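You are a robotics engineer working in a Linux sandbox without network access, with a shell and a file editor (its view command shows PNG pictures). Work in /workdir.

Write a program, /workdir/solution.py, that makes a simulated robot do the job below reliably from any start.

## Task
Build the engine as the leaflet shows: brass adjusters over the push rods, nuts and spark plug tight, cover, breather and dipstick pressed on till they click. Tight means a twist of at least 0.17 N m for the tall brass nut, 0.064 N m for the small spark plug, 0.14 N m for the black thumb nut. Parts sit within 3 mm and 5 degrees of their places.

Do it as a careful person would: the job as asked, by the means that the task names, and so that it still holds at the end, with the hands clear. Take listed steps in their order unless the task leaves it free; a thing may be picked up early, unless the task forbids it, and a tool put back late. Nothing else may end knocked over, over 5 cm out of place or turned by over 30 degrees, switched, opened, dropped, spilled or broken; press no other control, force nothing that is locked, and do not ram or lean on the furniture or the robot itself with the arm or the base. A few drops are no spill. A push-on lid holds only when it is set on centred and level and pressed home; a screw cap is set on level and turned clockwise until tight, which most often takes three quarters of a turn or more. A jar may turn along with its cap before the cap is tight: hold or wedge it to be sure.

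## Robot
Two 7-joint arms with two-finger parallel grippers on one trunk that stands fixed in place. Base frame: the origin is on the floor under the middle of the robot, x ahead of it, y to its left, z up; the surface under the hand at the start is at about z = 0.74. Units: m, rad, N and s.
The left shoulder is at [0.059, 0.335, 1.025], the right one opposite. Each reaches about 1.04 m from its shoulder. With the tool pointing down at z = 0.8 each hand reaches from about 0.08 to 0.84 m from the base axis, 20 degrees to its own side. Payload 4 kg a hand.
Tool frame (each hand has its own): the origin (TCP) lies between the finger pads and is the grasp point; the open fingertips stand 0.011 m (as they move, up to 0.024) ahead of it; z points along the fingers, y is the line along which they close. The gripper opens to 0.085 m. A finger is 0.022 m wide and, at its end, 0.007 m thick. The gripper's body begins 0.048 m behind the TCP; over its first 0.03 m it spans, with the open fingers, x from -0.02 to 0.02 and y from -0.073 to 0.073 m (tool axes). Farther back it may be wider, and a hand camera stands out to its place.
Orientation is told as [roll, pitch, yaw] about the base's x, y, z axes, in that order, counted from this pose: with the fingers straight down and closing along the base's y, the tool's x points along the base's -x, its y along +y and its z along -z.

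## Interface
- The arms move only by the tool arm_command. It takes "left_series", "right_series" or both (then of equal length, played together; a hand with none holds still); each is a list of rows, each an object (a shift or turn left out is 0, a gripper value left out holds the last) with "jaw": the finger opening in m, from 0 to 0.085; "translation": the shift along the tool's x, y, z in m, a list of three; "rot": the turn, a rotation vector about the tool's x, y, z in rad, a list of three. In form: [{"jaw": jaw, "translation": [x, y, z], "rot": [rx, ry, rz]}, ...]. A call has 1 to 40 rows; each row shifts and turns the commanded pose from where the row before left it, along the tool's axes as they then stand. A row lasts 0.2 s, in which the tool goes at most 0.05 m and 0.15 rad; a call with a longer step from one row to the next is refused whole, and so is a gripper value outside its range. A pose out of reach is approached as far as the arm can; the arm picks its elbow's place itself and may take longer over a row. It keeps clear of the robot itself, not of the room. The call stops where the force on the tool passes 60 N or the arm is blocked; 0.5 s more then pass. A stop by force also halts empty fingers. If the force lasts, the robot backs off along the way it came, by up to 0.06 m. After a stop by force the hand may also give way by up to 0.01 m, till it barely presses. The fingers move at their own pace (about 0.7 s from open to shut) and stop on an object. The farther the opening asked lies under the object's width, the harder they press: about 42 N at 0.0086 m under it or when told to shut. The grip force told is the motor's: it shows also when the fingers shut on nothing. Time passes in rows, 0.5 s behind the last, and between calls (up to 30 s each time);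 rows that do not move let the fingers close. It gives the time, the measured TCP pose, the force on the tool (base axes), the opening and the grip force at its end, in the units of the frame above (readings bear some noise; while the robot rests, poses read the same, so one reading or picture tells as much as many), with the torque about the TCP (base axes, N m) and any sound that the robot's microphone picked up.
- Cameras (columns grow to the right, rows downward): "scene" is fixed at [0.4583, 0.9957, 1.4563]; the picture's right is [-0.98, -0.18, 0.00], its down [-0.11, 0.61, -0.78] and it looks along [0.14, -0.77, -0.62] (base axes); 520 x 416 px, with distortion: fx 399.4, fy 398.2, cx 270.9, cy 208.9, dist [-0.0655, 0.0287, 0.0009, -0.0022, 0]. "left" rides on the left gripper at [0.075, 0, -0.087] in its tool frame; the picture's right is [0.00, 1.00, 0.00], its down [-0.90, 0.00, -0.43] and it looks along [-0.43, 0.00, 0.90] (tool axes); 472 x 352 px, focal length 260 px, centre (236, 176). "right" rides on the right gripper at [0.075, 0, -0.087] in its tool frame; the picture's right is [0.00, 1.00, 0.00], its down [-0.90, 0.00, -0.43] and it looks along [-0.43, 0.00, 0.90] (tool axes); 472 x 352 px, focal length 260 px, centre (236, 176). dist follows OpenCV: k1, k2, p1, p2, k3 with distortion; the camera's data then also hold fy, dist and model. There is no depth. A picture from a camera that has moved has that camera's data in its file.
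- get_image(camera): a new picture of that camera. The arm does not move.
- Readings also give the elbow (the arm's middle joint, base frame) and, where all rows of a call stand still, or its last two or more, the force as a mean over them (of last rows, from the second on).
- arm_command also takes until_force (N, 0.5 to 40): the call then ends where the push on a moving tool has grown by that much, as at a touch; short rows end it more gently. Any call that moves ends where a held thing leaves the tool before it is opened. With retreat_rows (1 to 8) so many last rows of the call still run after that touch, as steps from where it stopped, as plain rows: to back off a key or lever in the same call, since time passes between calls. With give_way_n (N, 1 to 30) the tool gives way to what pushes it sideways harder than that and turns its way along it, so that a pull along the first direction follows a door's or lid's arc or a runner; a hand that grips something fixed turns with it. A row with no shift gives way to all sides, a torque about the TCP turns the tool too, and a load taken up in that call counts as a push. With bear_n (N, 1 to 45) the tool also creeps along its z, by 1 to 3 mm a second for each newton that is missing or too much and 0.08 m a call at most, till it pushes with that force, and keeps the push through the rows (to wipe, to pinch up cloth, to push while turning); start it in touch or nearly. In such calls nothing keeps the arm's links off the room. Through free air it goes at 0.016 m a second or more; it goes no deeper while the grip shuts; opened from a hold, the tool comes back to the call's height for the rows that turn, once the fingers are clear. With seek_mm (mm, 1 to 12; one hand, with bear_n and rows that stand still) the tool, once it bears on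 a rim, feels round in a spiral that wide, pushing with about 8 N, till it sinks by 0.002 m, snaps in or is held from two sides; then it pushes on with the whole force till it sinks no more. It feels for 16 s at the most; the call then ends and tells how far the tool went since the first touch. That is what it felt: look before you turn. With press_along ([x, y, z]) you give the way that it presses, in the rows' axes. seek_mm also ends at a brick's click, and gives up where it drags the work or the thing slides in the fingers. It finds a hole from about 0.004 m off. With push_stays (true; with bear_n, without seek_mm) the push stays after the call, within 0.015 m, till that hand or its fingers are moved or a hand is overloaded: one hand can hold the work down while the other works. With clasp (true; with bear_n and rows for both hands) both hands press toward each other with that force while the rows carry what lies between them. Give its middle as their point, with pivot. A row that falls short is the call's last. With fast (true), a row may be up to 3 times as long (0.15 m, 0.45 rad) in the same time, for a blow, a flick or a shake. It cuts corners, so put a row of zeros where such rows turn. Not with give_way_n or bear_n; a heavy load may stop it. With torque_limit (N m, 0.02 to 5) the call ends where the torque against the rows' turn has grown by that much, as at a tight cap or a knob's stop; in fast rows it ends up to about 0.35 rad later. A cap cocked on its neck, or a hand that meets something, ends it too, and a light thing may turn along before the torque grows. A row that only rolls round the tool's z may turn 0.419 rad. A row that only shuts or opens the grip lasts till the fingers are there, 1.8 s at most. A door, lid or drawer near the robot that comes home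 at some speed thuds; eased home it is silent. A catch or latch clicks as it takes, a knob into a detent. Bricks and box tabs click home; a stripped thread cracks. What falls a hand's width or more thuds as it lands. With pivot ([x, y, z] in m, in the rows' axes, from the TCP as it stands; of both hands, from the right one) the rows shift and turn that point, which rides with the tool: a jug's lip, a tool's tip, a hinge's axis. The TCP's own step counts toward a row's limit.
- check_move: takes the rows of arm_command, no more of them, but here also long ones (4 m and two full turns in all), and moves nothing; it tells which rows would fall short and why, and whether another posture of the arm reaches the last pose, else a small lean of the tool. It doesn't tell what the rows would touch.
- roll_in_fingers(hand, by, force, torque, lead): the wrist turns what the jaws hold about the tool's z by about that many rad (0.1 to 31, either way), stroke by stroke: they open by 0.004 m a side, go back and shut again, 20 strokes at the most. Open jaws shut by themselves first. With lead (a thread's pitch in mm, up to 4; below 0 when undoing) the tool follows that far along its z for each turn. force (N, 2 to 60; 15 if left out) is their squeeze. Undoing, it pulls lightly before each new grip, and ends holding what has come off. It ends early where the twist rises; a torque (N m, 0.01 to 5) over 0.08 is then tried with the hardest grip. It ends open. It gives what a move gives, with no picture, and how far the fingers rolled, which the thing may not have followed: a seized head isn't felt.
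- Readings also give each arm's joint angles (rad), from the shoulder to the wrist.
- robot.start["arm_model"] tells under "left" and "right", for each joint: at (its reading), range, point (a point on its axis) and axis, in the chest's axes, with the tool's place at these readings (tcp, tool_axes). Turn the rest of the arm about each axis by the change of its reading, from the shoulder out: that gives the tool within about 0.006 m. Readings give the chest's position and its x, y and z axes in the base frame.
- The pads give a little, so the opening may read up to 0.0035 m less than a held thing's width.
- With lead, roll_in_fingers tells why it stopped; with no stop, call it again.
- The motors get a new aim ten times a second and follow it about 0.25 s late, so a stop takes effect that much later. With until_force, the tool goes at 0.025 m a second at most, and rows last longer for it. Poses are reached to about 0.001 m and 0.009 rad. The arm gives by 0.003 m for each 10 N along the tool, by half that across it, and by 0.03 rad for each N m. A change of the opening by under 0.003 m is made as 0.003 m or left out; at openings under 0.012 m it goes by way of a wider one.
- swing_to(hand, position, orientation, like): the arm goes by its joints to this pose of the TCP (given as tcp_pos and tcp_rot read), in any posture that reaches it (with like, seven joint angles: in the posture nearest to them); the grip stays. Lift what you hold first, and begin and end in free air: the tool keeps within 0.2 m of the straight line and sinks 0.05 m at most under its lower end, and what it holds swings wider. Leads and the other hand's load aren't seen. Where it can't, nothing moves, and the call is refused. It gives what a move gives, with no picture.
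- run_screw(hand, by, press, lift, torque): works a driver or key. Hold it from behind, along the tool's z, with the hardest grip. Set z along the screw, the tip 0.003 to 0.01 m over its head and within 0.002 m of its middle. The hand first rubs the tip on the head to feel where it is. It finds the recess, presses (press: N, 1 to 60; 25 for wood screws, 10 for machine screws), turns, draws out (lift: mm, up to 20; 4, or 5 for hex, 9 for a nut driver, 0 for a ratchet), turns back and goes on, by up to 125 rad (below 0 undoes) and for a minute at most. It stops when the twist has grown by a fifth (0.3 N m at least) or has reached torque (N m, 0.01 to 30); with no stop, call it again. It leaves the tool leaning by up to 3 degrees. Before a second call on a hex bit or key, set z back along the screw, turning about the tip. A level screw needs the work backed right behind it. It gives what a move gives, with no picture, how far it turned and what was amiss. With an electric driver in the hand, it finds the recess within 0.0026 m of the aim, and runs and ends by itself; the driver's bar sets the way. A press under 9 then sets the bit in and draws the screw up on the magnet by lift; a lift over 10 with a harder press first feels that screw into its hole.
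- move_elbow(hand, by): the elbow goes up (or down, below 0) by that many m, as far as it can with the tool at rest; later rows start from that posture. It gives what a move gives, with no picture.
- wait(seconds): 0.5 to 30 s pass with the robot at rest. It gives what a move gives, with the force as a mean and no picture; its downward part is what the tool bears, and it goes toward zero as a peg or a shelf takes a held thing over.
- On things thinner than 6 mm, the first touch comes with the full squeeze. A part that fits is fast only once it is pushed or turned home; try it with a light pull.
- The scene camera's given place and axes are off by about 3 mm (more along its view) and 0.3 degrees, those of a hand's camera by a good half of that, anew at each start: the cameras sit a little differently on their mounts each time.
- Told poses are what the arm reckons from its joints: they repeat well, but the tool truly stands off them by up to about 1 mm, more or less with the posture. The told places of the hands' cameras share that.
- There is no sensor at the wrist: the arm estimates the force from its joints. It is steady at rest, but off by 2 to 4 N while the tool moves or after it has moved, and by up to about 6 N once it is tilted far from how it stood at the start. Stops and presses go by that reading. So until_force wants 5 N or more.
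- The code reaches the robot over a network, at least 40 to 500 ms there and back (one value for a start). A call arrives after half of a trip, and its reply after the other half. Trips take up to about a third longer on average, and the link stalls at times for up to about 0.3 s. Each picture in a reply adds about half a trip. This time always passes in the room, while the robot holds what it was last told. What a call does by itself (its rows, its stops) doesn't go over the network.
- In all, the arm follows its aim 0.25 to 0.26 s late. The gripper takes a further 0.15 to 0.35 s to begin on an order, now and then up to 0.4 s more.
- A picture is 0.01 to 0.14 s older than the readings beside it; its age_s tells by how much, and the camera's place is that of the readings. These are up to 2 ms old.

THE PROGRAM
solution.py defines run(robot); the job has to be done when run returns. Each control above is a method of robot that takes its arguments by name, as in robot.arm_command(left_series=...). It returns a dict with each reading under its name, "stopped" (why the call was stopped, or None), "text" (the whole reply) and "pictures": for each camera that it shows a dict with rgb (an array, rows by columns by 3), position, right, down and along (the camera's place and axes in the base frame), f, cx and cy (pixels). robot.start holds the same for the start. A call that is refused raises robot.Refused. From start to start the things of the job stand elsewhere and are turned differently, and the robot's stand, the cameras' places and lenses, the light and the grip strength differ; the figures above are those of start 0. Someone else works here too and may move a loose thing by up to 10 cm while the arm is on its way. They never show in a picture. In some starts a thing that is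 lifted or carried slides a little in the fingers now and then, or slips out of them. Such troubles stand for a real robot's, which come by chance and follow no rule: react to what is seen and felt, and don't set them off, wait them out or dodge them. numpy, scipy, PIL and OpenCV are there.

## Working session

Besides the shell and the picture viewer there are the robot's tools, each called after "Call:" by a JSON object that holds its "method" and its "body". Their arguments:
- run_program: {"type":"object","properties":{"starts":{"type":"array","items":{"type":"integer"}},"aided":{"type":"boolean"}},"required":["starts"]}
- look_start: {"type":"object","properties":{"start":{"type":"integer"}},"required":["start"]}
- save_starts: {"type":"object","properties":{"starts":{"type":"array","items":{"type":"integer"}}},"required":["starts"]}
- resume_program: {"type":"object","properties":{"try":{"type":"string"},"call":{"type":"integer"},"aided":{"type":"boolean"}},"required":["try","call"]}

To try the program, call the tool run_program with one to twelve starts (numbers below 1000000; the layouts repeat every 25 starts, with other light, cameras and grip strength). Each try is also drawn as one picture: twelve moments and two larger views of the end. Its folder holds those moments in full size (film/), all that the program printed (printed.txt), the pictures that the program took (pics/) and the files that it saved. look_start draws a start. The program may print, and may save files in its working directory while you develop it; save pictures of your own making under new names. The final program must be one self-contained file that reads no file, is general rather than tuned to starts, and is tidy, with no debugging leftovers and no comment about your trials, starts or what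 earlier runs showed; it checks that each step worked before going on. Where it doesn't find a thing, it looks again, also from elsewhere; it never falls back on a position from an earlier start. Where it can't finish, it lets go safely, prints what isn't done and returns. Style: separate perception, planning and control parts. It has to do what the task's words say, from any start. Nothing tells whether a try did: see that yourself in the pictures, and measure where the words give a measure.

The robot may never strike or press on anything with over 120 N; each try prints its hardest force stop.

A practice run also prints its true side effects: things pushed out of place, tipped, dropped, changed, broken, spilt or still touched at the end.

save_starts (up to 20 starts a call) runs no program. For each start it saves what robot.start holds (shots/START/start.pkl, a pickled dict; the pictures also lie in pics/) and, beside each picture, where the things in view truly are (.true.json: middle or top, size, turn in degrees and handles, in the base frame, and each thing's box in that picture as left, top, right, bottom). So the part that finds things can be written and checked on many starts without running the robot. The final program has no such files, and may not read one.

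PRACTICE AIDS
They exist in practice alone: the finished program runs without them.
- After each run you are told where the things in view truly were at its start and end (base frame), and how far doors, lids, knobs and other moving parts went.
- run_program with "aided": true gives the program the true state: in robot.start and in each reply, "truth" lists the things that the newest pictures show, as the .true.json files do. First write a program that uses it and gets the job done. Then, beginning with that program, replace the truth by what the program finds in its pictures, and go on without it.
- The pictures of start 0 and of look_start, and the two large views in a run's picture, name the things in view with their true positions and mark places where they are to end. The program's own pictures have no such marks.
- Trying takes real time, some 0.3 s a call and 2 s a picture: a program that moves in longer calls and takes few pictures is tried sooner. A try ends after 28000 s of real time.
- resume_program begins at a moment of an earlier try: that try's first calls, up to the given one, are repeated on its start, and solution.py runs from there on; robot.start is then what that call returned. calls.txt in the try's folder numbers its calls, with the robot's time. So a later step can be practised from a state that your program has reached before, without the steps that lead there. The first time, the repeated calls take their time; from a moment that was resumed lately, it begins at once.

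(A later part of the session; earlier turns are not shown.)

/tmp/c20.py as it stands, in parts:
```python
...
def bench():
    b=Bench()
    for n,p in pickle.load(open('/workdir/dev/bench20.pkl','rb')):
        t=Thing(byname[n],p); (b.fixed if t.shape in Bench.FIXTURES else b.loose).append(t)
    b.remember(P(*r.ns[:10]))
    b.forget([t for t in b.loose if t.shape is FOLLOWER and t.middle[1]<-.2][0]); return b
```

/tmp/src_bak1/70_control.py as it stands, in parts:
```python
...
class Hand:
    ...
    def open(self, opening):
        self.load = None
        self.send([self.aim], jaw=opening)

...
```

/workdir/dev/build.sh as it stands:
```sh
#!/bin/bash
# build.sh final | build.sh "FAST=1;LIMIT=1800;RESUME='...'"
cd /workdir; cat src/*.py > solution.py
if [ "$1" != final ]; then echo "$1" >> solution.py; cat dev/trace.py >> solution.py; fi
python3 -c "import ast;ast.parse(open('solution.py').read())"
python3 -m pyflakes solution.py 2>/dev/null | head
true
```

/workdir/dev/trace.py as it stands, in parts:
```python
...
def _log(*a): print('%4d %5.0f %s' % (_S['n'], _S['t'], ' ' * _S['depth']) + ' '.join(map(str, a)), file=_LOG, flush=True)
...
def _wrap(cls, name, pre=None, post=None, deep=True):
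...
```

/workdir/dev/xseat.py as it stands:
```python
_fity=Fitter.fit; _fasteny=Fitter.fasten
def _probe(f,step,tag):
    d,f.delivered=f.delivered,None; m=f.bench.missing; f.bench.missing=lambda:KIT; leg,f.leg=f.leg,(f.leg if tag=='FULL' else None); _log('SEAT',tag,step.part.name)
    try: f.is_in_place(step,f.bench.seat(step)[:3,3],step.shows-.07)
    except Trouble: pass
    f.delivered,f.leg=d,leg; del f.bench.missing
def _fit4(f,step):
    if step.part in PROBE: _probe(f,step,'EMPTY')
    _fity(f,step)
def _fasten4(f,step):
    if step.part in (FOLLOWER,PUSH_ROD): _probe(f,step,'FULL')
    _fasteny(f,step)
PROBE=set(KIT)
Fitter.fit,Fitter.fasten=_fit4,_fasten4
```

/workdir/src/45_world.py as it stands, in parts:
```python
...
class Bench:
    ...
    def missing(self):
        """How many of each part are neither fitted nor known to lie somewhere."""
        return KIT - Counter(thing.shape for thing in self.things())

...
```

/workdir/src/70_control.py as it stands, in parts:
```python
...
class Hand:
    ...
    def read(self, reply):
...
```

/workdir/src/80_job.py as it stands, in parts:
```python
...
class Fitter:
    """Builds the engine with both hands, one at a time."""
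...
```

```bash
cd /workdir; cat src/45_world.py; cat src/35_steps.py | sed -n 60,119p
```

```text
class HeightMap:
    """How high the things reach at each place of the bench, each grown sideways by a margin."""

    CORNER, EXTENT = np.array([0.1, -0.8]), np.array([1.0, 1.7])

    def __init__(self, things, margin, floor=TABLE):
        self.cell = max(margin / 4, MM)
        self.heights = np.full((self.EXTENT / self.cell).astype(int), floor, np.float32)
        for thing in things:
            points = apply(thing.pose, thing.shape.skin)
            np.maximum.at(self.heights, self._cells(points), points[:, 2].astype(np.float32))
        size = 2 * round(margin / self.cell) + 1
        disc = cv2.getStructuringElement(cv2.MORPH_ELLIPSE if size > 3 else cv2.MORPH_RECT, (size, size))
        self.heights = cv2.dilate(self.heights, disc)

    def _cells(self, points):
        return tuple(np.clip(((points[..., axis] - self.CORNER[axis]) / self.cell).astype(np.int32),
                             0, self.heights.shape[axis] - 1) for axis in (0, 1))

    def under(self, points):
        return self.heights[self._cells(points)]

    def clearance(self, frames, points):
        """For each of the frames, how far its points stay above the things."""
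        frames = np.asarray(frames, np.float32).reshape(-1, 4, 4)
        least = [np.zeros(0)]
        for first in range(0, len(frames), 100):
            batch = frames[first:first + 100]
            placed = points.astype(np.float32) @ batch[:, :3, :3].transpose(0, 2, 1) + batch[:, None, :3, 3]
            least.append((placed[..., 2] - self.under(placed)).min(1))
        return np.concatenate(least)


@dataclass
class Area:
    """Where to search: this far to each side of a middle, and on things up to this height."""
    middle: np.ndarray
    spans: tuple
    height: float = 0.0


class Bench:
    """What is known to be where, and how pictures bring that up to date."""

    MAT = Area(np.array([0.61, 0.05]), (0.39, 0.68))
    FIXTURES = (CRANKCASE, LEAFLET, RACK, GASKET_REST)
    SEARCH_ORDER = (CRANKCASE, LEAFLET, RACK, *GASKETS, GASKET_REST, BARREL, HEAD, COVER, SPARK_PLUG, PUSH_ROD,
                    BREATHER, DIPSTICK, NUT, ROCKER, THUMB_NUT, FOLLOWER)
    PLAIN, SURE, DOUBTFUL, FAINT = 0.63, 0.55, 0.4, 0.33  # scores of sightings

    def __init__(self):
        self.fixed, self.loose = [], []
        self.dismissed = []  # where things have been taken from, or were not borne out
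        self.mirages = []  # sightings that a close look has just refuted
        self.at_first = View([])  # how the bench looked before the work began

    def things(self, without=None):
        return [thing for thing in self.fixed + self.loose if thing is not without]

    def the(self, part):
        """The fixture or the fitted part of this kind."""
        return next((thing for thing in self.fixed if thing.shape is part), None)

    def missing(self):
        """How many of each part are neither fitted nor known to lie somewhere."""
        return KIT - Counter(thing.shape for thing in self.things())

    def unmoved(self):
        """The things that are where they were at first."""
        return [thing for thing in self.things() if any(
            first.shape is thing.shape and gap(first.pose, thing.pose)[0] < 5 * MM for first in self.at_first.things)]

    def sockets(self, part):
        """The poses in which a part of this kind may stand in the rack."""
        rack = self.the(RACK)
        return [rack.pose @ socket for socket in RACKED[part][0]] if rack and part in RACKED else []

    def is_racked(self, thing):
        return any(gap(socket, thing.pose)[0] < MM for socket in self.sockets(thing.shape))

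    def forget(self, thing):
        """Takes a loose thing off the list; sightings at its place count for less from now on."""
        self.loose.remove(thing)
        self.dismissed.append(Thing(thing.shape, thing.pose))

    # --- Finding things ---

    def search(self, pictures, area=MAT, thorough=False):
        """Adds what is missing, as far as the pictures show it in this area, and gives what it added.
        A thorough search takes in the fixtures' low parts too, and is slower to reject a sighting."""
        known = self.things()
        for part in self.SEARCH_ORDER:
            count = int(not self.the(part)) if part in self.FIXTURES else self.missing()[part]
            for sighting in self._sightings(part, count, pictures, area, thorough) if count else ():
                thing = Thing(part, sighting.pose)
                worth = sighting.score if thorough else self._credit(part, sighting)
                if count and worth > self.FAINT and not self._overlaps(thing):
                    (self.fixed if part in self.FIXTURES else self.loose).append(thing)
                    count -= 1
        return [thing for thing in self.loose if thing not in known]

    def remember(self, pictures):
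        """Keeps the first pictures, to tell a part that has fallen from what merely looks like one."""
        self.at_first = View(pictures, map(copy.copy, self.things()))

    def _sightings(self, part, count, pictures, area, thorough):
        """Sightings of the part, the best first; other attitudes than the usual one are tried at need."""
        def ranks(sightings, bonus):
            credible = (sighting for sighting in sightings if not self._is_mirage(part, sighting, thorough))
            return [(self._credit(part, one) + bonus, one) for one in self._enough(part, count, credible)]

        things = self.things()
        view = View([picture.discounted(things) for picture in pictures], things)
        spots = self._spots(part, replace(area, height=max(area.height, 6 * MM * thorough)), things)
        rests = self._rests(part)
        if self.sockets(part):
            usual = (View(pictures, things).best_for(part, socket).judge(part, socket) for socket in self.sockets(part))
        else:
            usual = view.search(part, rests.pop(0), spots, count + (50 if thorough else 20))
        ranked = ranks(usual, 0.15)
        count -= sum(rank > self.SURE + 0.15 for rank, _ in ranked)
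        for rest in rests if count > 0 else ():
            ranked += ranks(view.search(part, rest, spots, count + 12), 0)
        return [sighting for _, sighting in sorted(ranked, key=lambda pair: -pair[0])]

    @staticmethod
    def _rests(part):
        return [raised(UPRIGHT, GASKET_LEVEL)] * (part in GASKETS) + part.rests

    def _enough(self, part, count, sightings):
        """The sightings up to where this many are plain and a few more have been compared."""
        taken = []
        for sighting in sightings:
            taken.append(sighting)
            if len(taken) > count + 2 and sum(self._credit(part, one) > self.PLAIN for one in taken) >= count:
                break
        return taken

    def _is_mirage(self, part, sighting, thorough):
        """Whether the sighting is impossible or refuted, or showed at first too, when all such parts were elsewhere."""
        seen = Thing(part, sighting.pose)
        if self._overlaps(seen) or any(map(seen.is_like, self.mirages)):
            return True
        parts = [thing for thing in self.at_first.things if thing.shape in KIT]
        all_seen = 0 < sum(thing.shape is part for thing in parts) == KIT[part]
        trusted = thorough and sighting.score > self.SURE
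        if trusted or not all_seen or any(thing.distance(seen.middle) < 0.01 for thing in parts):
            return False
        before = self.at_first.best_for(part, sighting.pose).settle(part, sighting.pose, 2 * MM, 0.05)
        return before.score > 0.6 * sighting.score

    def _credit(self, part, sighting):
        return sighting.score - 0.15 * sum(map(Thing(part, sighting.pose).is_like, self.dismissed))

    def _spots(self, part, area, things):
        """Places in the area where the part could lie between the things, or on their flat tops."""
        spots = np.array([*area.middle[:2], TABLE]) + grid(area.spans, np.clip(part.radius / 7, 2.5 * MM, 12 * MM))
        tops = HeightMap([thing for thing in things if part not in self.FIXTURES
                          and (thing.shape is not GASKET_REST or part not in GASKETS)], MM)
        spots[:, 2] = tops.under(spots)
        on_mat = (np.abs(spots[:, :2] - self.MAT.middle) <= self.MAT.spans).all(1)
        flat = np.ptp(tops.under(spots[:, None] + grid((4 * MM, 4 * MM), 4 * MM)), axis=1) < MM
        spots = spots[on_mat & (spots[:, 2] < TABLE + area.height + MM) & (flat | (spots[:, 2] < TABLE + 0.01))]
        leaflet = self.the(LEAFLET)
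        return spots[leaflet.distance(spots) > 8 * MM] if leaflet else spots

    def _overlaps(self, thing):
        points = apply(raised(thing.pose, MM), some_of(thing.shape.skin, 200))
        others = self.loose if self.is_racked(thing) else self.things()
        return any(np.mean(other.distance(points) < 0) > 0.2 for other in others)

    # --- Keeping track of things ---

    def in_view(self, picture, share=0.8):
        """The loose things of which the picture should show this much."""
        return [thing for thing in self.loose
                if picture.share_of(thing.shape, thing.pose, self.things(without=thing)) > share]

    def review(self, thing, pictures, reach=6 * MM, either_way=False, least=DOUBTFUL):
        """Corrects the pose of a loose thing if the pictures show it within reach, and then gives the
        sighting. What stands in the rack is mostly hidden by it, and is left for the fingers to confirm."""
        part, view = thing.shape, View(pictures, self.things(without=thing))
        if self.is_racked(thing):
            self.refine(thing, pictures)
            return view.judge(part, thing.pose)
        if either_way:
            sighting = view.identify(part, thing.pose, reach)
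        else:
            sighting = view.settle(part, thing.pose, reach, reach / part.radius)
        if sighting.score < least:
            return None
        thing.pose = sighting.pose
        return sighting

    def reconsider(self, thing, pictures):
        """Works out anew, from pictures of several sides, how a thing lies that may have fallen.
        True if they bear it out; otherwise it is forgotten."""
        self.loose.remove(thing)
        part, things = thing.shape, self.things()
        rough, view = View([picture.discounted(things) for picture in pictures], things), View(pictures, things)
        spots = self._spots(part, Area(thing.middle, (0.01 + part.radius / 2,) * 2, thing.lowest - TABLE), things)
        places = [thing.pose] + [sighting.pose for rest in self._rests(part)
                                 for sighting in rough.search(part, rest, spots, 3)
                                 if not self._overlaps(Thing(part, sighting.pose))]
        best = max((view.judge(part, place) for place in places), key=lambda sighting: sighting.score)
        propped = view.settle_freely(part, best.pose)
        racked = self.is_racked(Thing(part, best.pose))
        if propped.score > best.score + 0.06 and not racked:
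            best = propped
        least = self.SURE if racked else self.DOUBTFUL
        if best.score > least and not self._is_mirage(part, best, thorough=True):
            thing.pose = best.pose
            self.loose.append(thing)
        else:
            self.mirages.append(thing)
        return thing in self.loose

    def refine(self, thing, pictures):
        """Fits the pose of a thing to the pictures. What stands in the rack goes by the rack."""
        racked = list(filter(self.is_racked, self.loose))
        leader, riders = (self.the(RACK), racked) if thing in racked else (thing, [])
        view = View(pictures, self.things(without=leader))
        freedom = (3 * MM, 3 * MM, 0, 0, 0, 0.03 * leader.shape.can_turn(leader.pose))
        correction = view.fit(leader.shape, leader.pose, freedom) @ inverse(leader.pose)
        for moved in (leader, *riders):
            moved.pose = correction @ moved.pose

    # --- The engine ---

    def locate_engine(self, pictures):
        """Corrects the engine's pose by close pictures. True if they bear it out."""
        engine = self.the(CRANKCASE)
        sighting = View(pictures, self.things(without=engine)).home_in(CRANKCASE, engine.pose, 12 * MM)
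        engine.pose = sighting.pose
        self.refine(engine, pictures)
        return sighting.score > self.SURE

    def seat(self, step):
        return self.the(CRANKCASE).pose @ step.seat

    def drift(self, host, picture, others=()):
        """The small shift from where the host is held to be to where this picture shows it."""
        thing = self.the(host)
        view = View([picture], [*self.things(without=thing), *others])
        seen = view.fit(host, thing.pose, (0.7 * MM, 0.7 * MM, 0.3 * MM, 0, 0, 0.004))
        return seen @ inverse(thing.pose)

    def sight_at(self, part, places, pictures):
        """The best sighting of the part close to one of these poses on the engine."""
        view = View(pictures, self.things())
        freedom = (MM, MM, 2 * MM, 0.01, 0.01, 0.03 * part.can_turn(places[0]))
        return max((view.judge(part, view.fit(part, place, freedom)) for place in places),
                   key=lambda sighting: sighting.score)
               + holds((0, 0, 23), 11.8, EDGE_BITES, pitches=either_way(0, 15, 30), cost=3, rough=True)),
    BASE_GASKET: GASKET_HOLDS,
    BARREL: (holds((-26.5, 0, 45), 14.9, ((0, 7),), either_way(90), play=6)
             + corner_holds(WEBS[2:], 47, 45, 2, reach_in=0.04) + corner_holds(WEBS[2:], 47, -45, 2, reach_in=0.04)),
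    HEAD_GASKET: GASKET_HOLDS,
    HEAD: (holds((-8, 0, 27), 47.9, ((0, 0),), (0, 180))
           + holds((-8, 0, 29), 47.9, ((0, 0),), (0, 180), (12, -12), cost=2)),
    NUT: (holds((0, 0, 24), 22.1, BITES, pitches=ANY_SLANT)
          + holds((0, 0, 19.5), 22.1, ((0, 2),), pitches=(135, -135), cost=2)),
    SPARK_PLUG: holds((0, 0, 48), 11.9, BITES, pitches=SLANTS),
    PUSH_ROD: (holds((0, 0, 84), 5.9, ((0, 7),), pitches=(0, -15, -30, -45))
               + holds((0, 0, 84), 5.9, ((0, 7),), pitches=(15,), cost=1)
               + holds((0, 0, 78), 5.9, ((0, 2.2),), pitches=(90, -90), cost=1, grazing=True)),
    ROCKER: (holds((0, 0, 26), 28.4, ((0, 7), (0, 4), (7, 6), (-7, 6)), (0, 180), SLANTS)
             + holds((0, 0, 8), 13.2, ((0, 4),), (0, 180), (180,), cost=1, rough=True)
             + holds((0, 0, 8), 16.2, ((0, 4),), either_way(90), either_way(135), cost=1, rough=True)
             + holds((0, 0, 21), 49, ((0, 5),), either_way(90), either_way(30, 45, 75), cost=3, rough=True)),
    THUMB_NUT: (holds((0, 0, 10), 21.5, BITES, pitches=SLANTS)
                + holds((0, 0, 5), 21.5, ((0, 1),), pitches=(135, -135), cost=1)),
    COVER: (holds((0, 0, 34), 47.9, ((0, 10), (0, 5)), pitches=either_way(0, 15, 30, 45))
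            + holds((0, 0, 22), 47.9, ((0, 3),), pitches=either_way(45, 90, 135), cost=1)
            + holds((0, 0, 22), 71.2, ((0, 3),), (90,), either_way(0, 45, 90, 135), play=12, cost=2)),
    DIPSTICK: holds((0, 0, 55), 19.3, BITES, pitches=SLANTS + either_way(105, 120)),
    BREATHER: holds((0, 0, 22), 28.4, BITES, pitches=ANY_SLANT),
}


class Step:
    """One part to fit. Heights are those of its foot in the engine's frame, in mm.

    The way in begins at the mouth; where it is shallow, the mouth's height is felt first. A light
    push takes the part down to rest, or else to its seat; from rest it is screwed on with the
    torque, or pressed on. It may fall the last drop mm by itself. The host is the thing to aim by.
    A sighting of the fitted part has at least the score shows.
    """

    def __init__(self, part, at, seat, mouth, host, rest=None, drop=0, torque=None, shallow=False, shows=0.5):
        self.part, self.host, self.torque, self.shallow, self.shows = part, host, torque, shallow, shows
        self.seat = shift(*np.array([*at, seat]) * MM)
        self.travel = 0.0 if rest is None else (rest - seat) * MM
        self.way_in, self.drop = (mouth - seat) * MM - self.travel, drop * MM


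THREAD_PITCH = 1 * MM
STEPS = [
    *[Step(FOLLOWER, (-43, y), 63, 80, CRANKCASE, drop=8, shallow=True) for y in VALVE_LINES],
    Step(BASE_GASKET, (0, 0), 80, 177, CRANKCASE, drop=22),
    Step(BARREL, (0, 0), 81.5, 177, CRANKCASE),
    Step(HEAD_GASKET, (0, 0), 137.5, 177, CRANKCASE, drop=10),
    Step(HEAD, (0, 0), 139, 177, CRANKCASE),
    *[Step(NUT, STUDS[k], 165, 177, CRANKCASE, rest=171, torque=0.28, shallow=True) for k in (0, 3, 1, 2)],
    Step(SPARK_PLUG, PLUG_HOLE, 154, 165, HEAD, rest=159, torque=0.12, shallow=True),
    *[Step(PUSH_ROD, (-43, y), 91, 165, HEAD, drop=40, shows=0.35) for y in VALVE_LINES],
    Step(ROCKER, ROCKER_STUD, 165, 208, HEAD, drop=8),
    Step(THUMB_NUT, ROCKER_STUD, 197, 208, HEAD, rest=203, torque=0.25, shallow=True),
    Step(COVER, ROCKER_STUD, 173, 181, HEAD, rest=175.5),
    Step(DIPSTICK, OIL_TUBE, 50, 59.2, CRANKCASE, rest=52.5),
    Step(BREATHER, NIPPLE, 69.7, 80, CRANKCASE, rest=71.3, shallow=True),
]
KIT = Counter(step.part for step in STEPS)
```

```bash
cd /workdir; cat > dev/xchg.py <<'EOF'
exec(open('/workdir/dev/xseat.py').read())
_lf=Fitter.look_for
def _lf2(f,part,site):
    if f.bench.missing()-f.sought and not _S.get('forced'):
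        _S['forced']=1; _log('FORCED look_for_changes'); return False
    return _lf(f,part,site)
Fitter.look_for=_lf2
_wrap(Fitter,'look_for_changes',lambda f:'',lambda r,b,f:'missing %s real %.0f'%([p.name for p in f.bench.missing()],_tm.time()-_S['t0']))
EOF
dev/build.sh "FAST=1;STOP=2;LIMIT=800;DROPS=1;WHEN=(20,60);X='xchg'"
```

```text
(no output)
```

Call:
{"method": "run_program", "body": {"starts": [3,20], "aided": true}}

```text
start 3: the program ran to its end; ended at 550 s after 261 calls; force stops 0; side effects: none; picture: runs/061_start3/film.png
truly, at the start (base frame, m): cam follower middle [0.696, 0.021, 0.754], turned -128.0 degrees; push rod middle [0.7, -0.241, 0.791], turned -90.0 degrees; cam follower middle [0.583, -0.114, 0.754], turned 90.0 degrees; push rod middle [0.7, -0.283, 0.791], turned -90.0 degrees; yellow base gasket middle [0.7, 0.332, 0.753], turned -88.0 degrees; cylinder barrel middle [0.498, 0.316, 0.768], turned -101.0 degrees; copper head gasket middle [0.7, 0.468, 0.753], turned -93.0 degrees; finned cylinder head middle [0.441, 0.52, 0.774], turned 123.0 degrees; rocker assembly middle [0.372, -0.094, 0.756], turned -29.0 degrees; tall brass nut middle [0.749, -0.242, 0.751], turned -47.0 degrees; tall brass nut middle [0.784, -0.022, 0.751], turned 18.0 degrees; tall brass nut middle [0.571, -0.169, 0.751], turned 78.0 degrees; tall brass nut middle [0.423, 0.116, 0.751], turned -144.0 degrees; small spark plug middle [0.7, -0.199, 0.78], turned -90.0 degrees; black thumb nut middle [0.684, 0.156, 0.747], turned -87.0 degrees; red rocker cover middle [0.735, -0.435, 0.762], turned 110.0 degrees
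truly, at the end (base frame, m): cam follower middle [0.527, 0.11, 0.817], turned 171.0 degrees; push rod middle [0.7, -0.241, 0.791], turned -90.0 degrees; cam follower middle [0.527, 0.09, 0.817], turned 43.0 degrees; push rod middle [0.7, -0.283, 0.791], turned -90.0 degrees; yellow base gasket middle [0.7, 0.332, 0.753], turned -88.0 degrees; cylinder barrel middle [0.498, 0.316, 0.768], turned -101.0 degrees; copper head gasket middle [0.7, 0.468, 0.753], turned -93.0 degrees; finned cylinder head middle [0.441, 0.52, 0.774], turned 123.0 degrees; rocker assembly middle [0.372, -0.094, 0.756], turned -29.0 degrees; tall brass nut middle [0.749, -0.242, 0.751], turned -47.0 degrees; tall brass nut middle [0.784, -0.022, 0.751], turned 18.0 degrees; tall brass nut middle [0.423, 0.116, 0.751], turned -144.0 degrees; black thumb nut middle [0.684, 0.156, 0.747], turned -87.0 degrees; red rocker cover middle [0.735, -0.435, 0.762], turned 110.0 degrees; blue breather middle [0.353, -0.22, 0.754], turned 42.0 degrees; yellow dipstick middle [0.53, -0.258, 0.749], turned 48.0 degrees
cam follower: the cam follower slipped out
Stopped: practice stop. Not done: base gasket.

start 20: the program ran to its end; ended at 906 s after 428 calls; force stops 0; side effects: none; picture: runs/061_start20/film.png
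truly, at the start (base frame, m): cam follower middle [0.647, -0.257, 0.754], turned 159.0 degrees; push rod middle [0.7, -0.291, 0.791], turned -90.0 degrees; cam follower middle [0.662, 0.003, 0.754], turned -65.0 degrees; push rod middle [0.7, -0.333, 0.791], turned -90.0 degrees; yellow base gasket middle [0.7, 0.282, 0.753], turned -88.0 degrees; cylinder barrel middle [0.475, 0.249, 0.768], turned 101.0 degrees; copper head gasket middle [0.7, 0.418, 0.753], turned -93.0 degrees; finned cylinder head middle [0.435, 0.471, 0.774], turned 24.0 degrees; rocker assembly middle [0.615, -0.493, 0.756], turned -106.0 degrees; tall brass nut middle [0.798, -0.346, 0.751], turned 54.0 degrees; tall brass nut middle [0.702, 0.035, 0.751], turned 88.0 degrees; tall brass nut middle [0.435, -0.291, 0.751], turned 135.0 degrees; tall brass nut middle [0.387, -0.024, 0.751], turned -179.0 degrees; small spark plug middle [0.7, -0.249, 0.78], turned -90.0 degrees; black thumb nut middle [0.434, -0.185, 0.747], turned -73.0 degrees; red rocker cover middle [0.57, -0.396, 0.762], turned -21.0 degrees
truly, at the end (base frame, m): cam follower middle [0.54, 0.081, 0.826], turned 89.0 degrees; cam follower middle [0.537, 0.062, 0.826], turned 90.0 degrees; push rod middle [0.7, -0.333, 0.791], turned -90.0 degrees; yellow base gasket middle [0.7, 0.282, 0.753], turned -88.0 degrees; cylinder barrel middle [0.475, 0.249, 0.768], turned 101.0 degrees; copper head gasket middle [0.7, 0.418, 0.753], turned -93.0 degrees; finned cylinder head middle [0.435, 0.471, 0.774], turned 24.0 degrees; tall brass nut middle [0.702, 0.035, 0.751], turned 88.0 degrees; tall brass nut middle [0.435, -0.291, 0.751], turned 135.0 degrees; tall brass nut middle [0.387, -0.024, 0.751], turned -179.0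 degrees; small spark plug middle [0.7, -0.249, 0.78], turned -90.0 degrees; black thumb nut middle [0.434, -0.185, 0.747], turned -73.0 degrees; red rocker cover middle [0.57, -0.396, 0.762], turned -21.0 degrees; blue breather middle [0.623, -0.131, 0.754], turned -155.0 degrees
cam follower: the cam follower slipped out
cam follower: the cam follower finds no way in
cam follower: there is no room to grip the cam follower
cam follower: no cam follower is in sight and within reach
Stopped: dev cap reached. Not done: cam follower, base gasket, barrel, head gasket, cylinder head, brass nut, brass nut, brass nut, brass nut, spark plug, push rod, push rod, rocker, thumb nut, rocker cover, dipstick, breather.
.py", line 1820, in call
    reply = getattr(self.robot, control)(**arguments)
  File "solution.py", line 2446, in call
    if not globals().get('REPLAY') and (_S['n'] > globals().get('CALLS', 2500) or _tm.time() - _S['t0'] > globals().get('LIMIT', 3300)): raise RuntimeError('dev cap reached')
                                                                                                                                         ^^^^^^^^^^^^^^^^^^^^^^^^^^^^^^^^^^^^^
RuntimeError: dev cap reached
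```

```bash
cd /workdir; grep -v "^.\{0,20\}  !" runs/061_start3/log.txt | cut -c1-200 | grep -v "drift\|calibrate" | head -70; echo ------; grep -v "^.\{0,20\}  !" runs/061_start20/log.txt | cut -c1-220 | grep -v "drift\|calibrate\|_tap" | head -120
```

```text
   0     0 swing_home right
   1    11 swing_home left
   2    16  survey 
  48   125  locate_engine [569.5 99.3 740.0](0.0 0.0 0.1)
  48   125   refine -> crankcase by [-0. -0.  0.] 
  48   125  locate_engine -> True 0.77
  48   125 get_acquainted -> crankcase [570.0 99.5 740.0]; leaflet [788.2 259.9 741.0]; rack [699.4 -219.7 740.0]; gasket rest [699.6 403.0 740.0]; base gasket [706.8 330.6 752.0]; head gasket [707.1 
  48   125 SEAT EMPTY cam follower
  59   153  sight_at -> cam follower 0.33 (0.14/0.79) off [0.2 -0.0 -0.4](-0.0 0.0 -0.0) T[-168.8   88.8   62.6] tilt 0/0
  59   153 is_in_place -> False
  59   153 fit ===== 0 cam follower
  59   153   choose -> cam follower left [573.9 -111.6 777.7]165/30 > [518.5 109.8 848.7]-180/30 final c1.7 w12 p14,9
  64   167   review -> cam follower lead 1.00 moved [-0.7 -0.1  0. ] 0deg score 0.61 T[-1.6  0.1  0. ] tilt 0/0
  64   167   pick_up cam follower left [572.9 -113.9 777.7]180/30 > [518.5 109.8 848.7]-180/30 final c1.6 w12 p14,9
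  67   171    review -> cam follower lead 1.00 moved [ 0.7 -0.7  0. ] 0deg score 0.79 T[-0.8 -0.6  0. ] tilt 0/0
  67   171    refine -> cam follower by [-0.  0.  0.] T[-0.9 -0.5  0. ] tilt 0/0
  72   180    grasp -> w 12.0 off [35.0 -0.2 -60.8](-0.1 -0.2 -0.1)
  72   180   insert 
  73   180     DROP cam follower [518.5 109.8 869.2]-180/30
  74   184     TROUBLE in _fly Trouble the cam follower slipped out
  74   184  FORCED look_for_changes
  89   219   sight_at -> cam follower 0.27 (0.09/0.79) off [-0.2 -0.5 -0.9](0.0 -0.1 -0.0) T[63.7 32.4 70.1] tilt 90/0
  89   219  is_in_place -> False
  89   219  look_for_changes 
 124   273   take_stock [610.  50.] h6 ['cam follower']
 124   273     refine -> spark plug by [-0.2 -0.1  0. ] T[-0.8  0.2  0. ] tilt 0/0
 124   273    review -> cam follower lead 1.00 moved [-0.4  0.2  0. ] 0deg score 0.68 T[-0.8 -0.3  0. ] tilt 0/0
 124   273     refine -> push rod by [-0.  -0.4  0. ] T[-0.7 -0.2  0. ] tilt 0/0
 124   273     refine -> push rod by [-0.   0.4  0. ] T[-0.7  0.2  0. ] tilt 0/0
 124   273    search -> cam follower [467.3 72.3 740.0] tilt 0 T[ 4.3 -4.7  8. ] tilt 90/0
 135   306    reconsider -> True cam follower [475.8 70.8 745.8] moved [-4.   4.7 -8.2] score 0.60 T[ 0.3 -0.  -0.2] tilt 90/90
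 135   306  look_for_changes -> missing [] real 449
 135   306   choose -> cam follower left [695.2 29.2 777.7]90/30 > [518.5 109.8 848.7]-180/30 final c1.7 w12 p14,9
 141   324   review -> cam follower lead 1.00 moved [0.5 0.8 0. ] 0deg score 0.71 T[-0.3  0.5  0. ] tilt 0/0
 141   324   pick_up cam follower right [693.5 13.3 777.7]-105/30 > [518.8 107.6 848.7]-165/30 final c1.7 w12 p14,9
 146   338    review -> cam follower lead 1.00 moved [ 1.1 -0.8  0. ] 0deg score 0.72 T[ 0.8 -0.3  0. ] tilt 0/0
 146   338    refine -> cam follower by [-0.2 -0.   0. ] T[ 0.6 -0.4  0. ] tilt 0/0
 151   348    grasp -> w 12.0 off [35.3 0.3 -60.3](0.2 -0.2 0.3)
 151   348   insert 
 154   351    sight_load -> 0.40/1.00 mid [-0.2 -0.1 -0.2] turn [0. 0. 0.] T[-1.1  0.3 -0.2] tilt 0/0
 159   359    gauge -> rim off -1.4
 159   359    ease_in mouth [519.2 108.7 857.6]-165/30 depth 10.7
 162   363    ease_in -> True at [-0.1 -0.2] rel bottom 0.5
 165   366   sight_at -> cam follower 0.52 (0.28/1.00) off [0.3 -0.2 0.2](-0.0 0.0 -0.0) T[ 0.3 -0.4  0.2] tilt 1/0
 165   366  is_in_place -> True
 165   366  SEAT FULL cam follower
 177   390   sight_at -> cam follower 0.68 (0.46/1.00) off [0.1 -0.3 -0.8](0.0 -0.0 -0.0) T[ 0.1 -0.4 -0.8] tilt 1/0
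 177   390  is_in_place -> True
 177   390 SEAT EMPTY cam follower
 192   428  sight_at -> cam follower 0.39 (0.19/0.80) off [-0.1 -0.1 -0.7](0.0 -0.0 -0.0) T[ -0.1 -21.3  -0.7] tilt 1/0
 192   428 is_in_place -> False
 192   428 fit ===== 1 cam follower
 192   428   choose -> cam follower right [450.2 83.4 767.4]-26/-30 > [335.3 124.7 768.6]-45/60 aside c10.0 w12 p9,14
 195   432   review -> cam follower lead 1.00 moved [1.3 1.6 0. ] 0deg score 0.52 T[ 1.6  1.6 -0.2] tilt 90/90
 195   432   pick_up cam follower right [451.5 85.0 767.4]-26/-30 > [335.3 124.7 768.6]-45/60 aside c9.8 w12 p9,14
 198   437    review -> cam follower lead 1.00 moved [-1.1 -1.1  0. ] 0deg score 0.68 T[ 0.4  0.5 -0.2] tilt 90/90
 198   437    refine -> cam follower by [0.1 0.1 0. ] T[ 0.6  0.6 -0.2] tilt 90/90
 203   446    grasp -> w 12.0 off [-34.6 -0.3 -60.5](-0.2 -0.1 -0.0)
 203   446   set_down [320.0 140.0 740.0](0.0 0.0 0.0)
 209   460   choose -> cam follower right [320.0 140.0 780.0]-45/0 > [527.0 88.8 851.0]-75/0 final c3.0 w12 p14,5
 212   464   review -> cam follower lead 1.00 moved [-0.1 -1.3  0. ] 0deg score 0.55 T[ 0.9 -0.3  0. ] tilt 0/0
 212   464   pick_up cam follower right [319.9 138.7 780.0]-45/0 > [527.0 88.8 851.0]-75/0 final c2.8 w12 p14,5
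 215   467    review -> cam follower lead 1.00 moved [-0.3  0.6  0. ] 0deg score 0.66 T[0.7 0.3 0. ] tilt 0/0
 215   467    refine -> cam follower by [ 0.  -0.2  0. ] T[0.7 0.1 0. ] tilt 0/0
 220   476    grasp -> w 12.0 off [0.1 -0.5 -69.8](0.0 -0.1 0.1)
 220   476   insert 
 223   479    sight_load -> 0.58/1.00 mid [-0.4 -0.  -0.1] turn [0. 0. 0.] T[ 0.6 -0.5  0.2] tilt 0/0
 228   486    gauge -> rim off -0.4
 228   486    ease_in mouth [526.6 90.3 860.0]-75/0 depth 15.0
 232   492     _feel_for_hole first [ 0.7  0.7 -0.1]
------
   0     0 swing_home right
   1     5 swing_home left
   2    10  survey 
  48   128  locate_engine [569.9 51.4 740.0](0.0 0.0 0.0)
  48   128   refine -> crankcase by [ 0. -0.  0.] 
  48   128  locate_engine -> True 0.72
  48   128 get_acquainted -> crankcase [570.6 51.0 740.0]; leaflet [780.1 214.3 741.0]; rack [701.1 -269.9 740.0]; gasket rest [700.4 346.5 740.0]; base gasket [706.7 283.2 752.0]; head gasket [706.3 418.5 752.0]; barrel
  48   128 SEAT EMPTY cam follower
  59   156  sight_at -> cam follower 0.30 (0.11/0.88) off [-0.3 0.2 -0.4](-0.0 -0.0 0.0) T[-134.6   58.6   62.6] tilt 0/0
  59   156 is_in_place -> False
  59   156 fit ===== 0 cam follower
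  59   156   choose -> cam follower left [641.1 -252.9 777.7]150/30 > [519.1 61.4 848.7]-180/30 final c1.7 w12 p14,9
  64   172   review -> cam follower lead 1.00 moved [-1.9  0.8  0. ] 0deg score 0.91 T[-0.4  0.6  0. ] tilt 0/0
  64   172    refine -> spark plug by [-0.3 -0.6  0. ] T[ 0.8 -0.6  0. ] tilt 0/0
  64   172    refine -> push rod by [ 0.  -0.1  0. ] T[ 0.5 -0.7  0. ] tilt 0/0
  64   172   pick_up cam follower left [639.2 -252.1 777.7]150/30 > [519.1 61.4 848.7]-180/30 final c1.6 w12 p14,9
  67   175    review -> cam follower lead 1.00 moved [ 0.1 -0.3  0. ] 0deg score 0.81 T[-0.4  0.4  0. ] tilt 0/0
  67   175    refine -> cam follower by [-0.  0.  0.] T[-0.4  0.4  0. ] tilt 0/0
  72   186    grasp -> w 11.5 off [34.5 -0.2 -61.1](0.1 -0.0 0.2)
  72   186   insert 
  73   186     DROP cam follower [518.9 61.4 869.4]-180/30
  74   191     TROUBLE in _fly Trouble the cam follower slipped out
  74   191  FORCED look_for_changes
  90   235   sight_at -> cam follower 0.33 (0.11/0.98) off [-0.2 0.2 0.1](-0.0 -0.0 -0.0) T[-7.5  1.6 -8.9] tilt 89/0
  90   235  is_in_place -> False
  90   235  look_for_changes 
 123   290   take_stock [610.  50.] h6 ['cam follower']
 123   290     refine -> spark plug by [0.5 0.8 0. ] T[1.2 0.2 0. ] tilt 0/0
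 123   290    review -> cam follower lead 1.00 moved [ 0.1 -0.5  0. ] 0deg score 0.66 T[-0.1  1.8  0. ] tilt 0/0
 123   290     refine -> push rod by [ 0.1 -0.4  0. ] T[ 1.2 -0.3  0. ] tilt 0/0
 123   290     refine -> push rod by [0. 0. 0.] T[ 1.2 -0.3  0. ] tilt 0/0
 123   290    search -> cam follower [538.4 63.2 820.0] tilt 0 T[3.4 3.2 8. ] tilt 89/0
 136   323    reconsider -> True cam follower [549.6 62.9 825.8] moved [-2.8 -1.2 -8.2] score 0.63 T[ 0.6  2.  -0.2] tilt 89/90
 136   323  look_for_changes -> missing [] real 350
 136   323   choose -> cam follower right [666.5 -3.2 778.1]-60/15 > [518.7 59.0 849.1]-165/15 final c4.5 w12 p9,5
 141   338   review -> cam follower lead 1.00 moved [ 1.8 -1.8  0. ] 0deg score 0.57 T[1.7 0.  0. ] tilt 0/0
 141   338   pick_up cam follower right [668.3 -5.0 778.1]-60/15 > [518.7 59.0 849.1]-165/15 final c3.9 w12 p14,5
 144   341    review -> cam follower lead 1.00 moved [-1.   0.6  0. ] 0deg score 0.46 T[0.7 0.6 0. ] tilt 0/0
 144   341    refine -> cam follower by [0.1 0.  0. ] T[0.8 0.7 0. ] tilt 0/0
 149   352    grasp -> w 12.0 off [18.2 -0.1 -68.5](0.2 -0.2 0.2)
 149   352   insert 
 152   357    sight_load -> 0.46/0.54 mid [-1.3 -0.  -0.1] turn [-0.  0.  0.] T[-0.   0.4  0.1] tilt 0/0
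 157   366    gauge -> rim off 11.1
 157   366    ease_in mouth [519.9 58.9 869.7]-165/15 depth 9.0
 161   372     _feel_for_hole first [-0.   0.3  0.1]
 223   488    ease_in -> False at [1.8 1. ] rel bottom 8.9
 223   488    TROUBLE in insert Trouble the cam follower finds no way in
 223   488  set_down [400.0 80.0 740.0](0.0 0.0 0.0)
 230   504   choose -> cam follower left [392.0 75.4 778.1]-150/15 > [518.4 61.4 849.1]-180/15 final c3.2 w12 p14,5
 235   518   review -> cam follower lead 1.00 moved [0.9 1.  0. ] 0deg score 0.46 T[-0.1  1.   0. ] tilt 0/0
 235   518   pick_up cam follower left [392.9 76.4 778.1]-150/15 > [518.7 59.0 849.1]-165/15 final c3.1 w12 p14,5
 238   521    review -> cam follower lead 1.00 moved [-1.1 -1.1  0. ] 0deg score 0.52 T[-1.2 -0.   0. ] tilt 0/0
 238   521    refine -> cam follower by [1.6 1.4 0. ] T[0.4 1.4 0. ] tilt 0/0
 243   532    grasp -> w 12.0 off [17.7 0.8 -68.2](0.1 0.0 0.2)
 243   532   insert 
 246   535    sight_load -> 0.37/0.69 mid [-0.4 -0.  -0.3] turn [0. 0. 0.] T[0.4 1.  0.2] tilt 0/0
 251   543    gauge -> rim off 10.4
 251   543    ease_in mouth [518.5 58.8 868.3]-165/15 depth 9.0
 254   547     _feel_for_hole first [ 0.3 -0.8  1.3]
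 295   621    ease_in -> True at [-2.4 -0. ] rel bottom -0.4
 298   625   sight_at -> cam follower 0.80 (0.65/1.00) off [0.2 1.2 -0.2](-0.0 0.0 0.0) T[-9.2  0.6 -9.2] tilt 90/0
 298   625  is_in_place -> True
 298   625  SEAT FULL cam follower
 314   669   sight_at -> cam follower 0.62 (0.39/1.00) off [0.4 0.4 -1.0](-0.0 0.0 -0.0) T[ -9.   -0.2 -10. ] tilt 90/0
 314   669  is_in_place -> True
 314   669 SEAT EMPTY cam follower
 327   700  sight_at -> cam follower 0.32 (0.12/0.90) off [-0.2 -0.0 -0.5](0.0 -0.0 -0.0) T[ -9.6 -21.6  -9.5] tilt 90/0
 327   700 is_in_place -> False
 327   700 fit ===== 1 cam follower
 327   700   choose -> cam follower right [515.7 60.6 845.2]-176/45 > [349.7 -103.2 774.0]-120/-45 aside c11.6 w12 p5,14
 330   704   review -> cam follower lead 1.00 moved [14.1  8.7  0. ] 3deg score 0.62 T[  9.7 -10.3  -0.2] tilt 90/90
 330   704   TROUBLE in carry Trouble there is no room to grip the cam follower
 330   704    TROUBLE in choose Trouble no cam follower is in sight and within reach
 335   721   take_stock [549.7  70.7 740. ] h0 ['cam follower']
 335   721    review -> breather lead 1.00 moved [-2.3  1.6  0. ] 0deg score 0.87 T[-1.   2.1  0.6] tilt 0/0
 335   721    search -> cam follower [658.2 -61.8 740.0] tilt 0 T[ 121.2 -123.8  -72. ] tilt 90/0
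 346   747    reconsider -> False cam follower [658.2 -61.8 740.0] moved [0. 0. 0.] score 0.00 T[ 121.2 -123.8  -72. ] tilt 90/0
 346   747    search -> cam follower [532.1 191.7 745.8] tilt 90 T[-21.7 112.7 -80.2] tilt 90/90
 359   777    reconsider -> False cam follower [532.1 191.7 745.8] moved [0. 0. 0.] score 0.13 T[-21.7 112.7 -80.2] tilt 90/90
 359   777    search -> cam follower [531.1 216.7 745.8] tilt 90 T[ -9.2 121.7 -80.2] tilt 90/90
 370   801    reconsider -> False cam follower [531.1 216.7 745.8] moved [0. 0. 0.] score 0.06 T[ -9.2 121.7 -80.2] tilt 90/90
 373   808   take_stock [549.7  70.7 740. ] h0 ['cam follower']
 373   808    review -> brass nut lead 1.00 moved [-0.9 -1.6  0. ] 2deg score 0.73 T[ 0.1  0.3 -0.1] tilt 90/90
 373   808    search -> cam follower [657.3 204.7 740.0] tilt 0 T[117.3 123.7 -72. ] tilt 90/0
 382   824    reconsider -> False cam follower [657.3 204.7 740.0] moved [0. 0. 0.] score 0.00 T[117.3 123.7 -72. ] tilt 90/0
 382   824    search -> cam follower [649.9 112.4 740.0] tilt 0 T[109.9  31.4 -72. ] tilt 90/0
 391   839    reconsider -> False cam follower [649.9 112.4 740.0] moved [0. 0. 0.] score 0.00 T[109.9  31.4 -72. ] tilt 90/0
 394   845   take_stock [549.7  70.7 740. ] h0 ['cam follower']
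 394   845    review -> thumb nut None moved [0. 0. 0.] 0deg score 0.18 T[1.2 0.5 0. ] tilt 0/0
 394   845   survey 
 428   906   take_stock [610.  50.] h0 ['cam follower', 'thumb nut']
 428   906     refine -> spark plug by [ 0.  -0.8  0. ] T[ 1.3 -1.   0. ] tilt 0/0
 428   906     refine -> push rod by [ 0.1 -0.   0. ] T[ 1.2 -1.1  0. ] tilt 0/0
 428   906     refine -> push rod by [-0.  0.  0.] T[ 1.2 -1.   0. ] tilt 0/0
 428   906    search -> thumb nut [435.8 -185.2 740.0] tilt 0 T[ 1.8 -0.2  0. ] tilt 0/0; cam follower [386.3 518.7 745.8] tilt 90 T[-140.   440.4  -80.2] tilt 90/90
 429   906 Traceback (most recent call last):
  File "<string>", line 48, in _b1
  File "solution.py", line 2047, in build
    self.fit(self.to_do[0])
    ~~~~~~~~^^^^^^^^^^^^^^^
  File "<string>", line 42, in _fit_stop
  File "<string>", line 9, in _fit4
  File "<string>", line 20, in _fit2
  File "solution.py", line 2470, in g
    try: r = f(*a, **k)
             ~^^^^^^^^^
  File "solution.py", line 2058, in fit
    accounted_for = self.look_for(step.part, site)
  File "<string>", line 6, in _lf2
  File "solution.py", line 2470, in g
    try: r = f(*a, **k)
             ~^^^^^^^^^
  File "solution.py", line 2182, in look_for
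    self.take_stock(self.survey() + pictures, Bench.MAT, thorough=part in self.sought)
    ~~~~~~~~~~~~~~~^^^^^^^^^^^^^^^^^^^^^^^^^^^^^^^^^^^^^^^^^^^^^^^^^^^^^^^^^^^^^^^^^^^
  File "solution.py", line 2470, in g
    try: r = f(*a, **k)
             ~^^^^^^^^^
  File "solution.py", line 2207, in take_stock
    if all([bench.reconsider(thing, self.look_round(thing, thing.middle, self.CLOSE + thing.shape.radius / 2))
```

View /workdir/runs/061_start20/film.png

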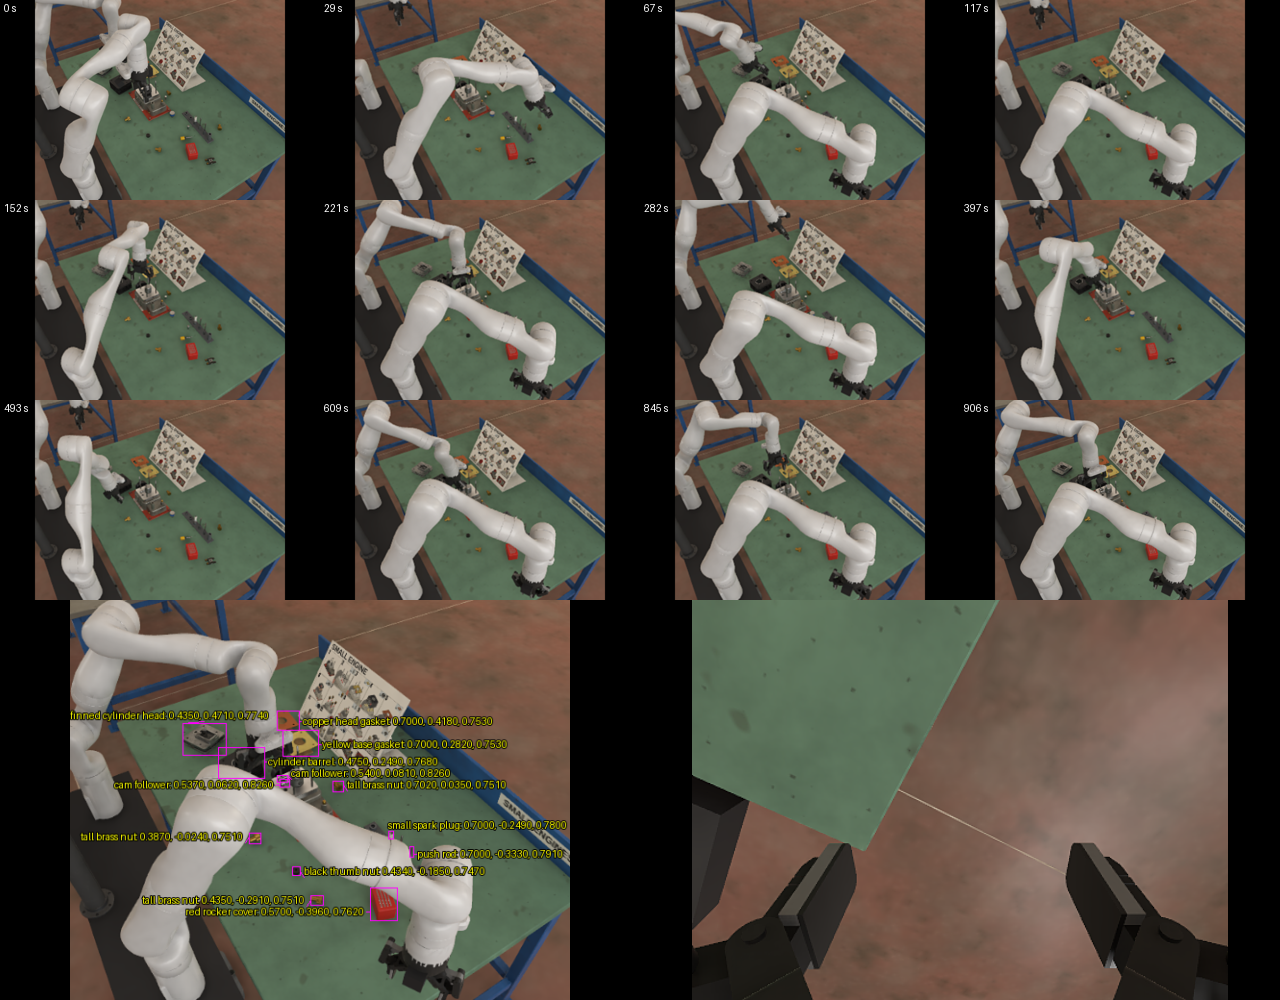

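```bash
cd /workdir; sed -n 95,220p src/70_control.py; grep -h "rim off" runs/*/log.txt | awk '{print $NF}' | sort -n | awk '{a[NR]=$1} END {print NR, a[1],a[2],a[3],a[4],a[5], "...", a[NR-9],a[NR-8],a[NR-7],a[NR-6],a[NR-5],a[NR-4],a[NR-3],a[NR-2],a[NR-1],a[NR]}'
```

```text
    def lower(self, target, step=1.25 * MM, force=TOUCH):
        """Goes down to the target, or until it touches something. True if it got there."""
        for _ in range(12):
            poses, before = glide(self.aim, target, step), self.height
            if self.send(poses[:self.ROWS_PER_CALL], until_force=force):
                if len(poses) <= self.ROWS_PER_CALL:
                    return True
            elif self.height > before - MM:  # a stop that a second push gets past was no touch
                break
        return False

    def lift_elbow(self):
        sag = self.kinematics.elbow_sag(self.pose, self.joints)
        if sag > 0.035:
            self.read(self.call("move_elbow", hand=self.side, by=min(sag - 0.005, 0.3)))

    def swing_home(self):
        """Goes, high over the things, to its parking place and into its usual posture."""
        home = raised(self.kinematics.parking, 0.03)
        if self.height < home[2, 3]:
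            self.rise(home[2, 3] - self.height)
        if self.height < home[2, 3] - 0.02:
            self.send(glide(self.aim, straightened(at_height(self.aim, home[2, 3]))))
        if self.height < home[2, 3] - 0.02:
            raise Trouble(f"the {self.side} arm cannot get clear")
        facing = Rotation.from_matrix((home @ FINGERS_DOWN)[:3, :3]).as_euler("xyz")
        self.read(self.call("swing_to", hand=self.side, position=home[:3, 3].tolist(), orientation=facing.tolist(),
                            like=self.kinematics.solve(home)[0][0].tolist()))

    # --- Gripping ---

    def grasp(self, part, hold, tool):
        """Comes down on the part, for which the tool should stand at this pose, grips it and lifts it."""
        self.lower(raised(hold.entry(tool), 8 * MM), step=4 * MM, force=8)
        self.lower(raised(tool, -2.5 * MM * hold.grazing), step=MM if hold.grazing else 2 * MM)
        if self.height > tool[2, 3] + 2.5 * MM:
            raise Trouble(f"the fingers met something at the {part.name}", tool[:3, 3])
        self.send([raised(self.aim, -0.8 * MM * hold.grazing)], jaw=0 if hold.rough else hold.width - self.SQUEEZE)
        if self.opening < 3 * MM or not hold.rough and abs(self.opening - hold.width) > 2 * MM:
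            raise Trouble(f"the fingers did not close on the {part.name} as they should", tool[:3, 3])
        error = inverse(self.pose) @ tool
        slack = shift(error[0, 3], 0, error[2, 3]) @ turn(y=rotation_vector(error)[1])
        held = slack @ inverse(hold.tool)
        self.load = Load(part, held, apply(held, hold.point), -self.pose[2, :3])
        self.rise()
        if self.stopped:
            raise Trouble(f"the {part.name} does not come up", tool[:3, 3])

    def release(self, hold, opening):
        """Opens the fingers and takes them out and straight up."""
        self.load = None
        self.send([self.aim], jaw=opening)
        if hold.reach_in:
            self.lower(hold.entry(self.aim), step=4 * MM)
        self.rise()

    # --- Fitting by feel ---

    def gauge(self, mouth):
        """Sets the load on the rim beside its hole, and gives the mouth's pose at the height felt there."""
        beside = pose([*HoleHunt(mouth).beside, mouth[2, 3]], mouth[:3, :3])
        self.move(at_height(beside, self.aim[2, 3]))
        self.lower(raised(beside, 5 * MM), step=2.5 * MM)
        touched, rim = not self.lower(raised(beside, -10 * MM)), self.height
        self.move(raised(self.aim, 3 * MM))
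        return at_height(mouth, rim) if touched else mouth

    def ease_in(self, mouth, depth, push):
        """Takes the load down by depth from the pose where its way in begins, and by up to push
        beyond. Where it comes down on a rim, it feels for the hole. True if it went in."""
        self.move(at_height(mouth, self.aim[2, 3]))
        self.lower(raised(mouth, 2 * MM), step=2.5 * MM)
        for _ in range(3):
            self.lower(raised(mouth, -depth - push))
            if mouth[2, 3] - self.height > min(depth - 2.5 * MM, max(8 * MM, depth - 10 * MM)):
                return True
            if not self._feel_for_hole(mouth):
                break
            mouth = pose([*self.pose[:2, 3], mouth[2, 3]], mouth[:3, :3])
        return False

    def _feel_for_hole(self, centre, taps=30):
        """Taps round the centre until the load sinks. True if it does."""
        hunt, first = HoleHunt(centre), self.pose[:3, 3]
        self._tap(centre, hunt.beside, first[2])
        rim = max(self.height, first[2])
        hunt.miss(first[:2], rim - first[2])
        for _ in range(taps):
            self._tap(centre, hunt.next_try(), rim)
            if self.height < rim - 3 * MM:
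                return True
            hunt.miss(self.pose[:2, 3], rim - self.height)
        return False

    def _tap(self, facing, spot, rim):
        above = pose([*spot, rim + 2.5 * MM], facing[:3, :3])
        lifted_off = at_height(self.aim, above[2, 3])
        self.send(glide(self.aim, lifted_off) + glide(lifted_off, above) + [above])
        self.send(glide(self.aim, at_height(above, rim - 4.5 * MM), MM), until_force=self.TOUCH)

    # --- Fastening ---

    def screw(self, torque):
        """Turns what is between the fingers clockwise until the twist has risen to the torque
        twice running. Gives how far it turned, and whether it did rise so."""
        turned, stalls = 0.0, 0
        for _ in range(6):
            reply = self.call("roll_in_fingers", hand=self.side, by=2 if stalls else 15,
                              lead=THREAD_PITCH / MM, torque=torque)
            self.read(reply)
            turned += float(reply.get("fingers rolled", 0))
            stalls = stalls + 1 if "rose to the torque" in reply["text"] else 0
            if stalls == 2 or "hold nothing" in reply["text"]:
                break
        return turned, stalls == 2

    def heard_click(self):
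        return any(word in sound for sound in self.sounds for word in ("snap", "click"))

    def press(self):
        """Presses ever harder on what is under the fingertips until it clicks, and backs off."""
        for force in (15, 25, 35, 45):
            if not self.heard_click():
                self.send([self.aim] * 5, bear_n=force)
        self.rise(0.08)
109 -1.7 -1.6 -1.5 -1.5 -1.5 ... 2.5 2.7 3.5 5.4 10.4 10.7 10.9 11.1 11.2 11.2
```

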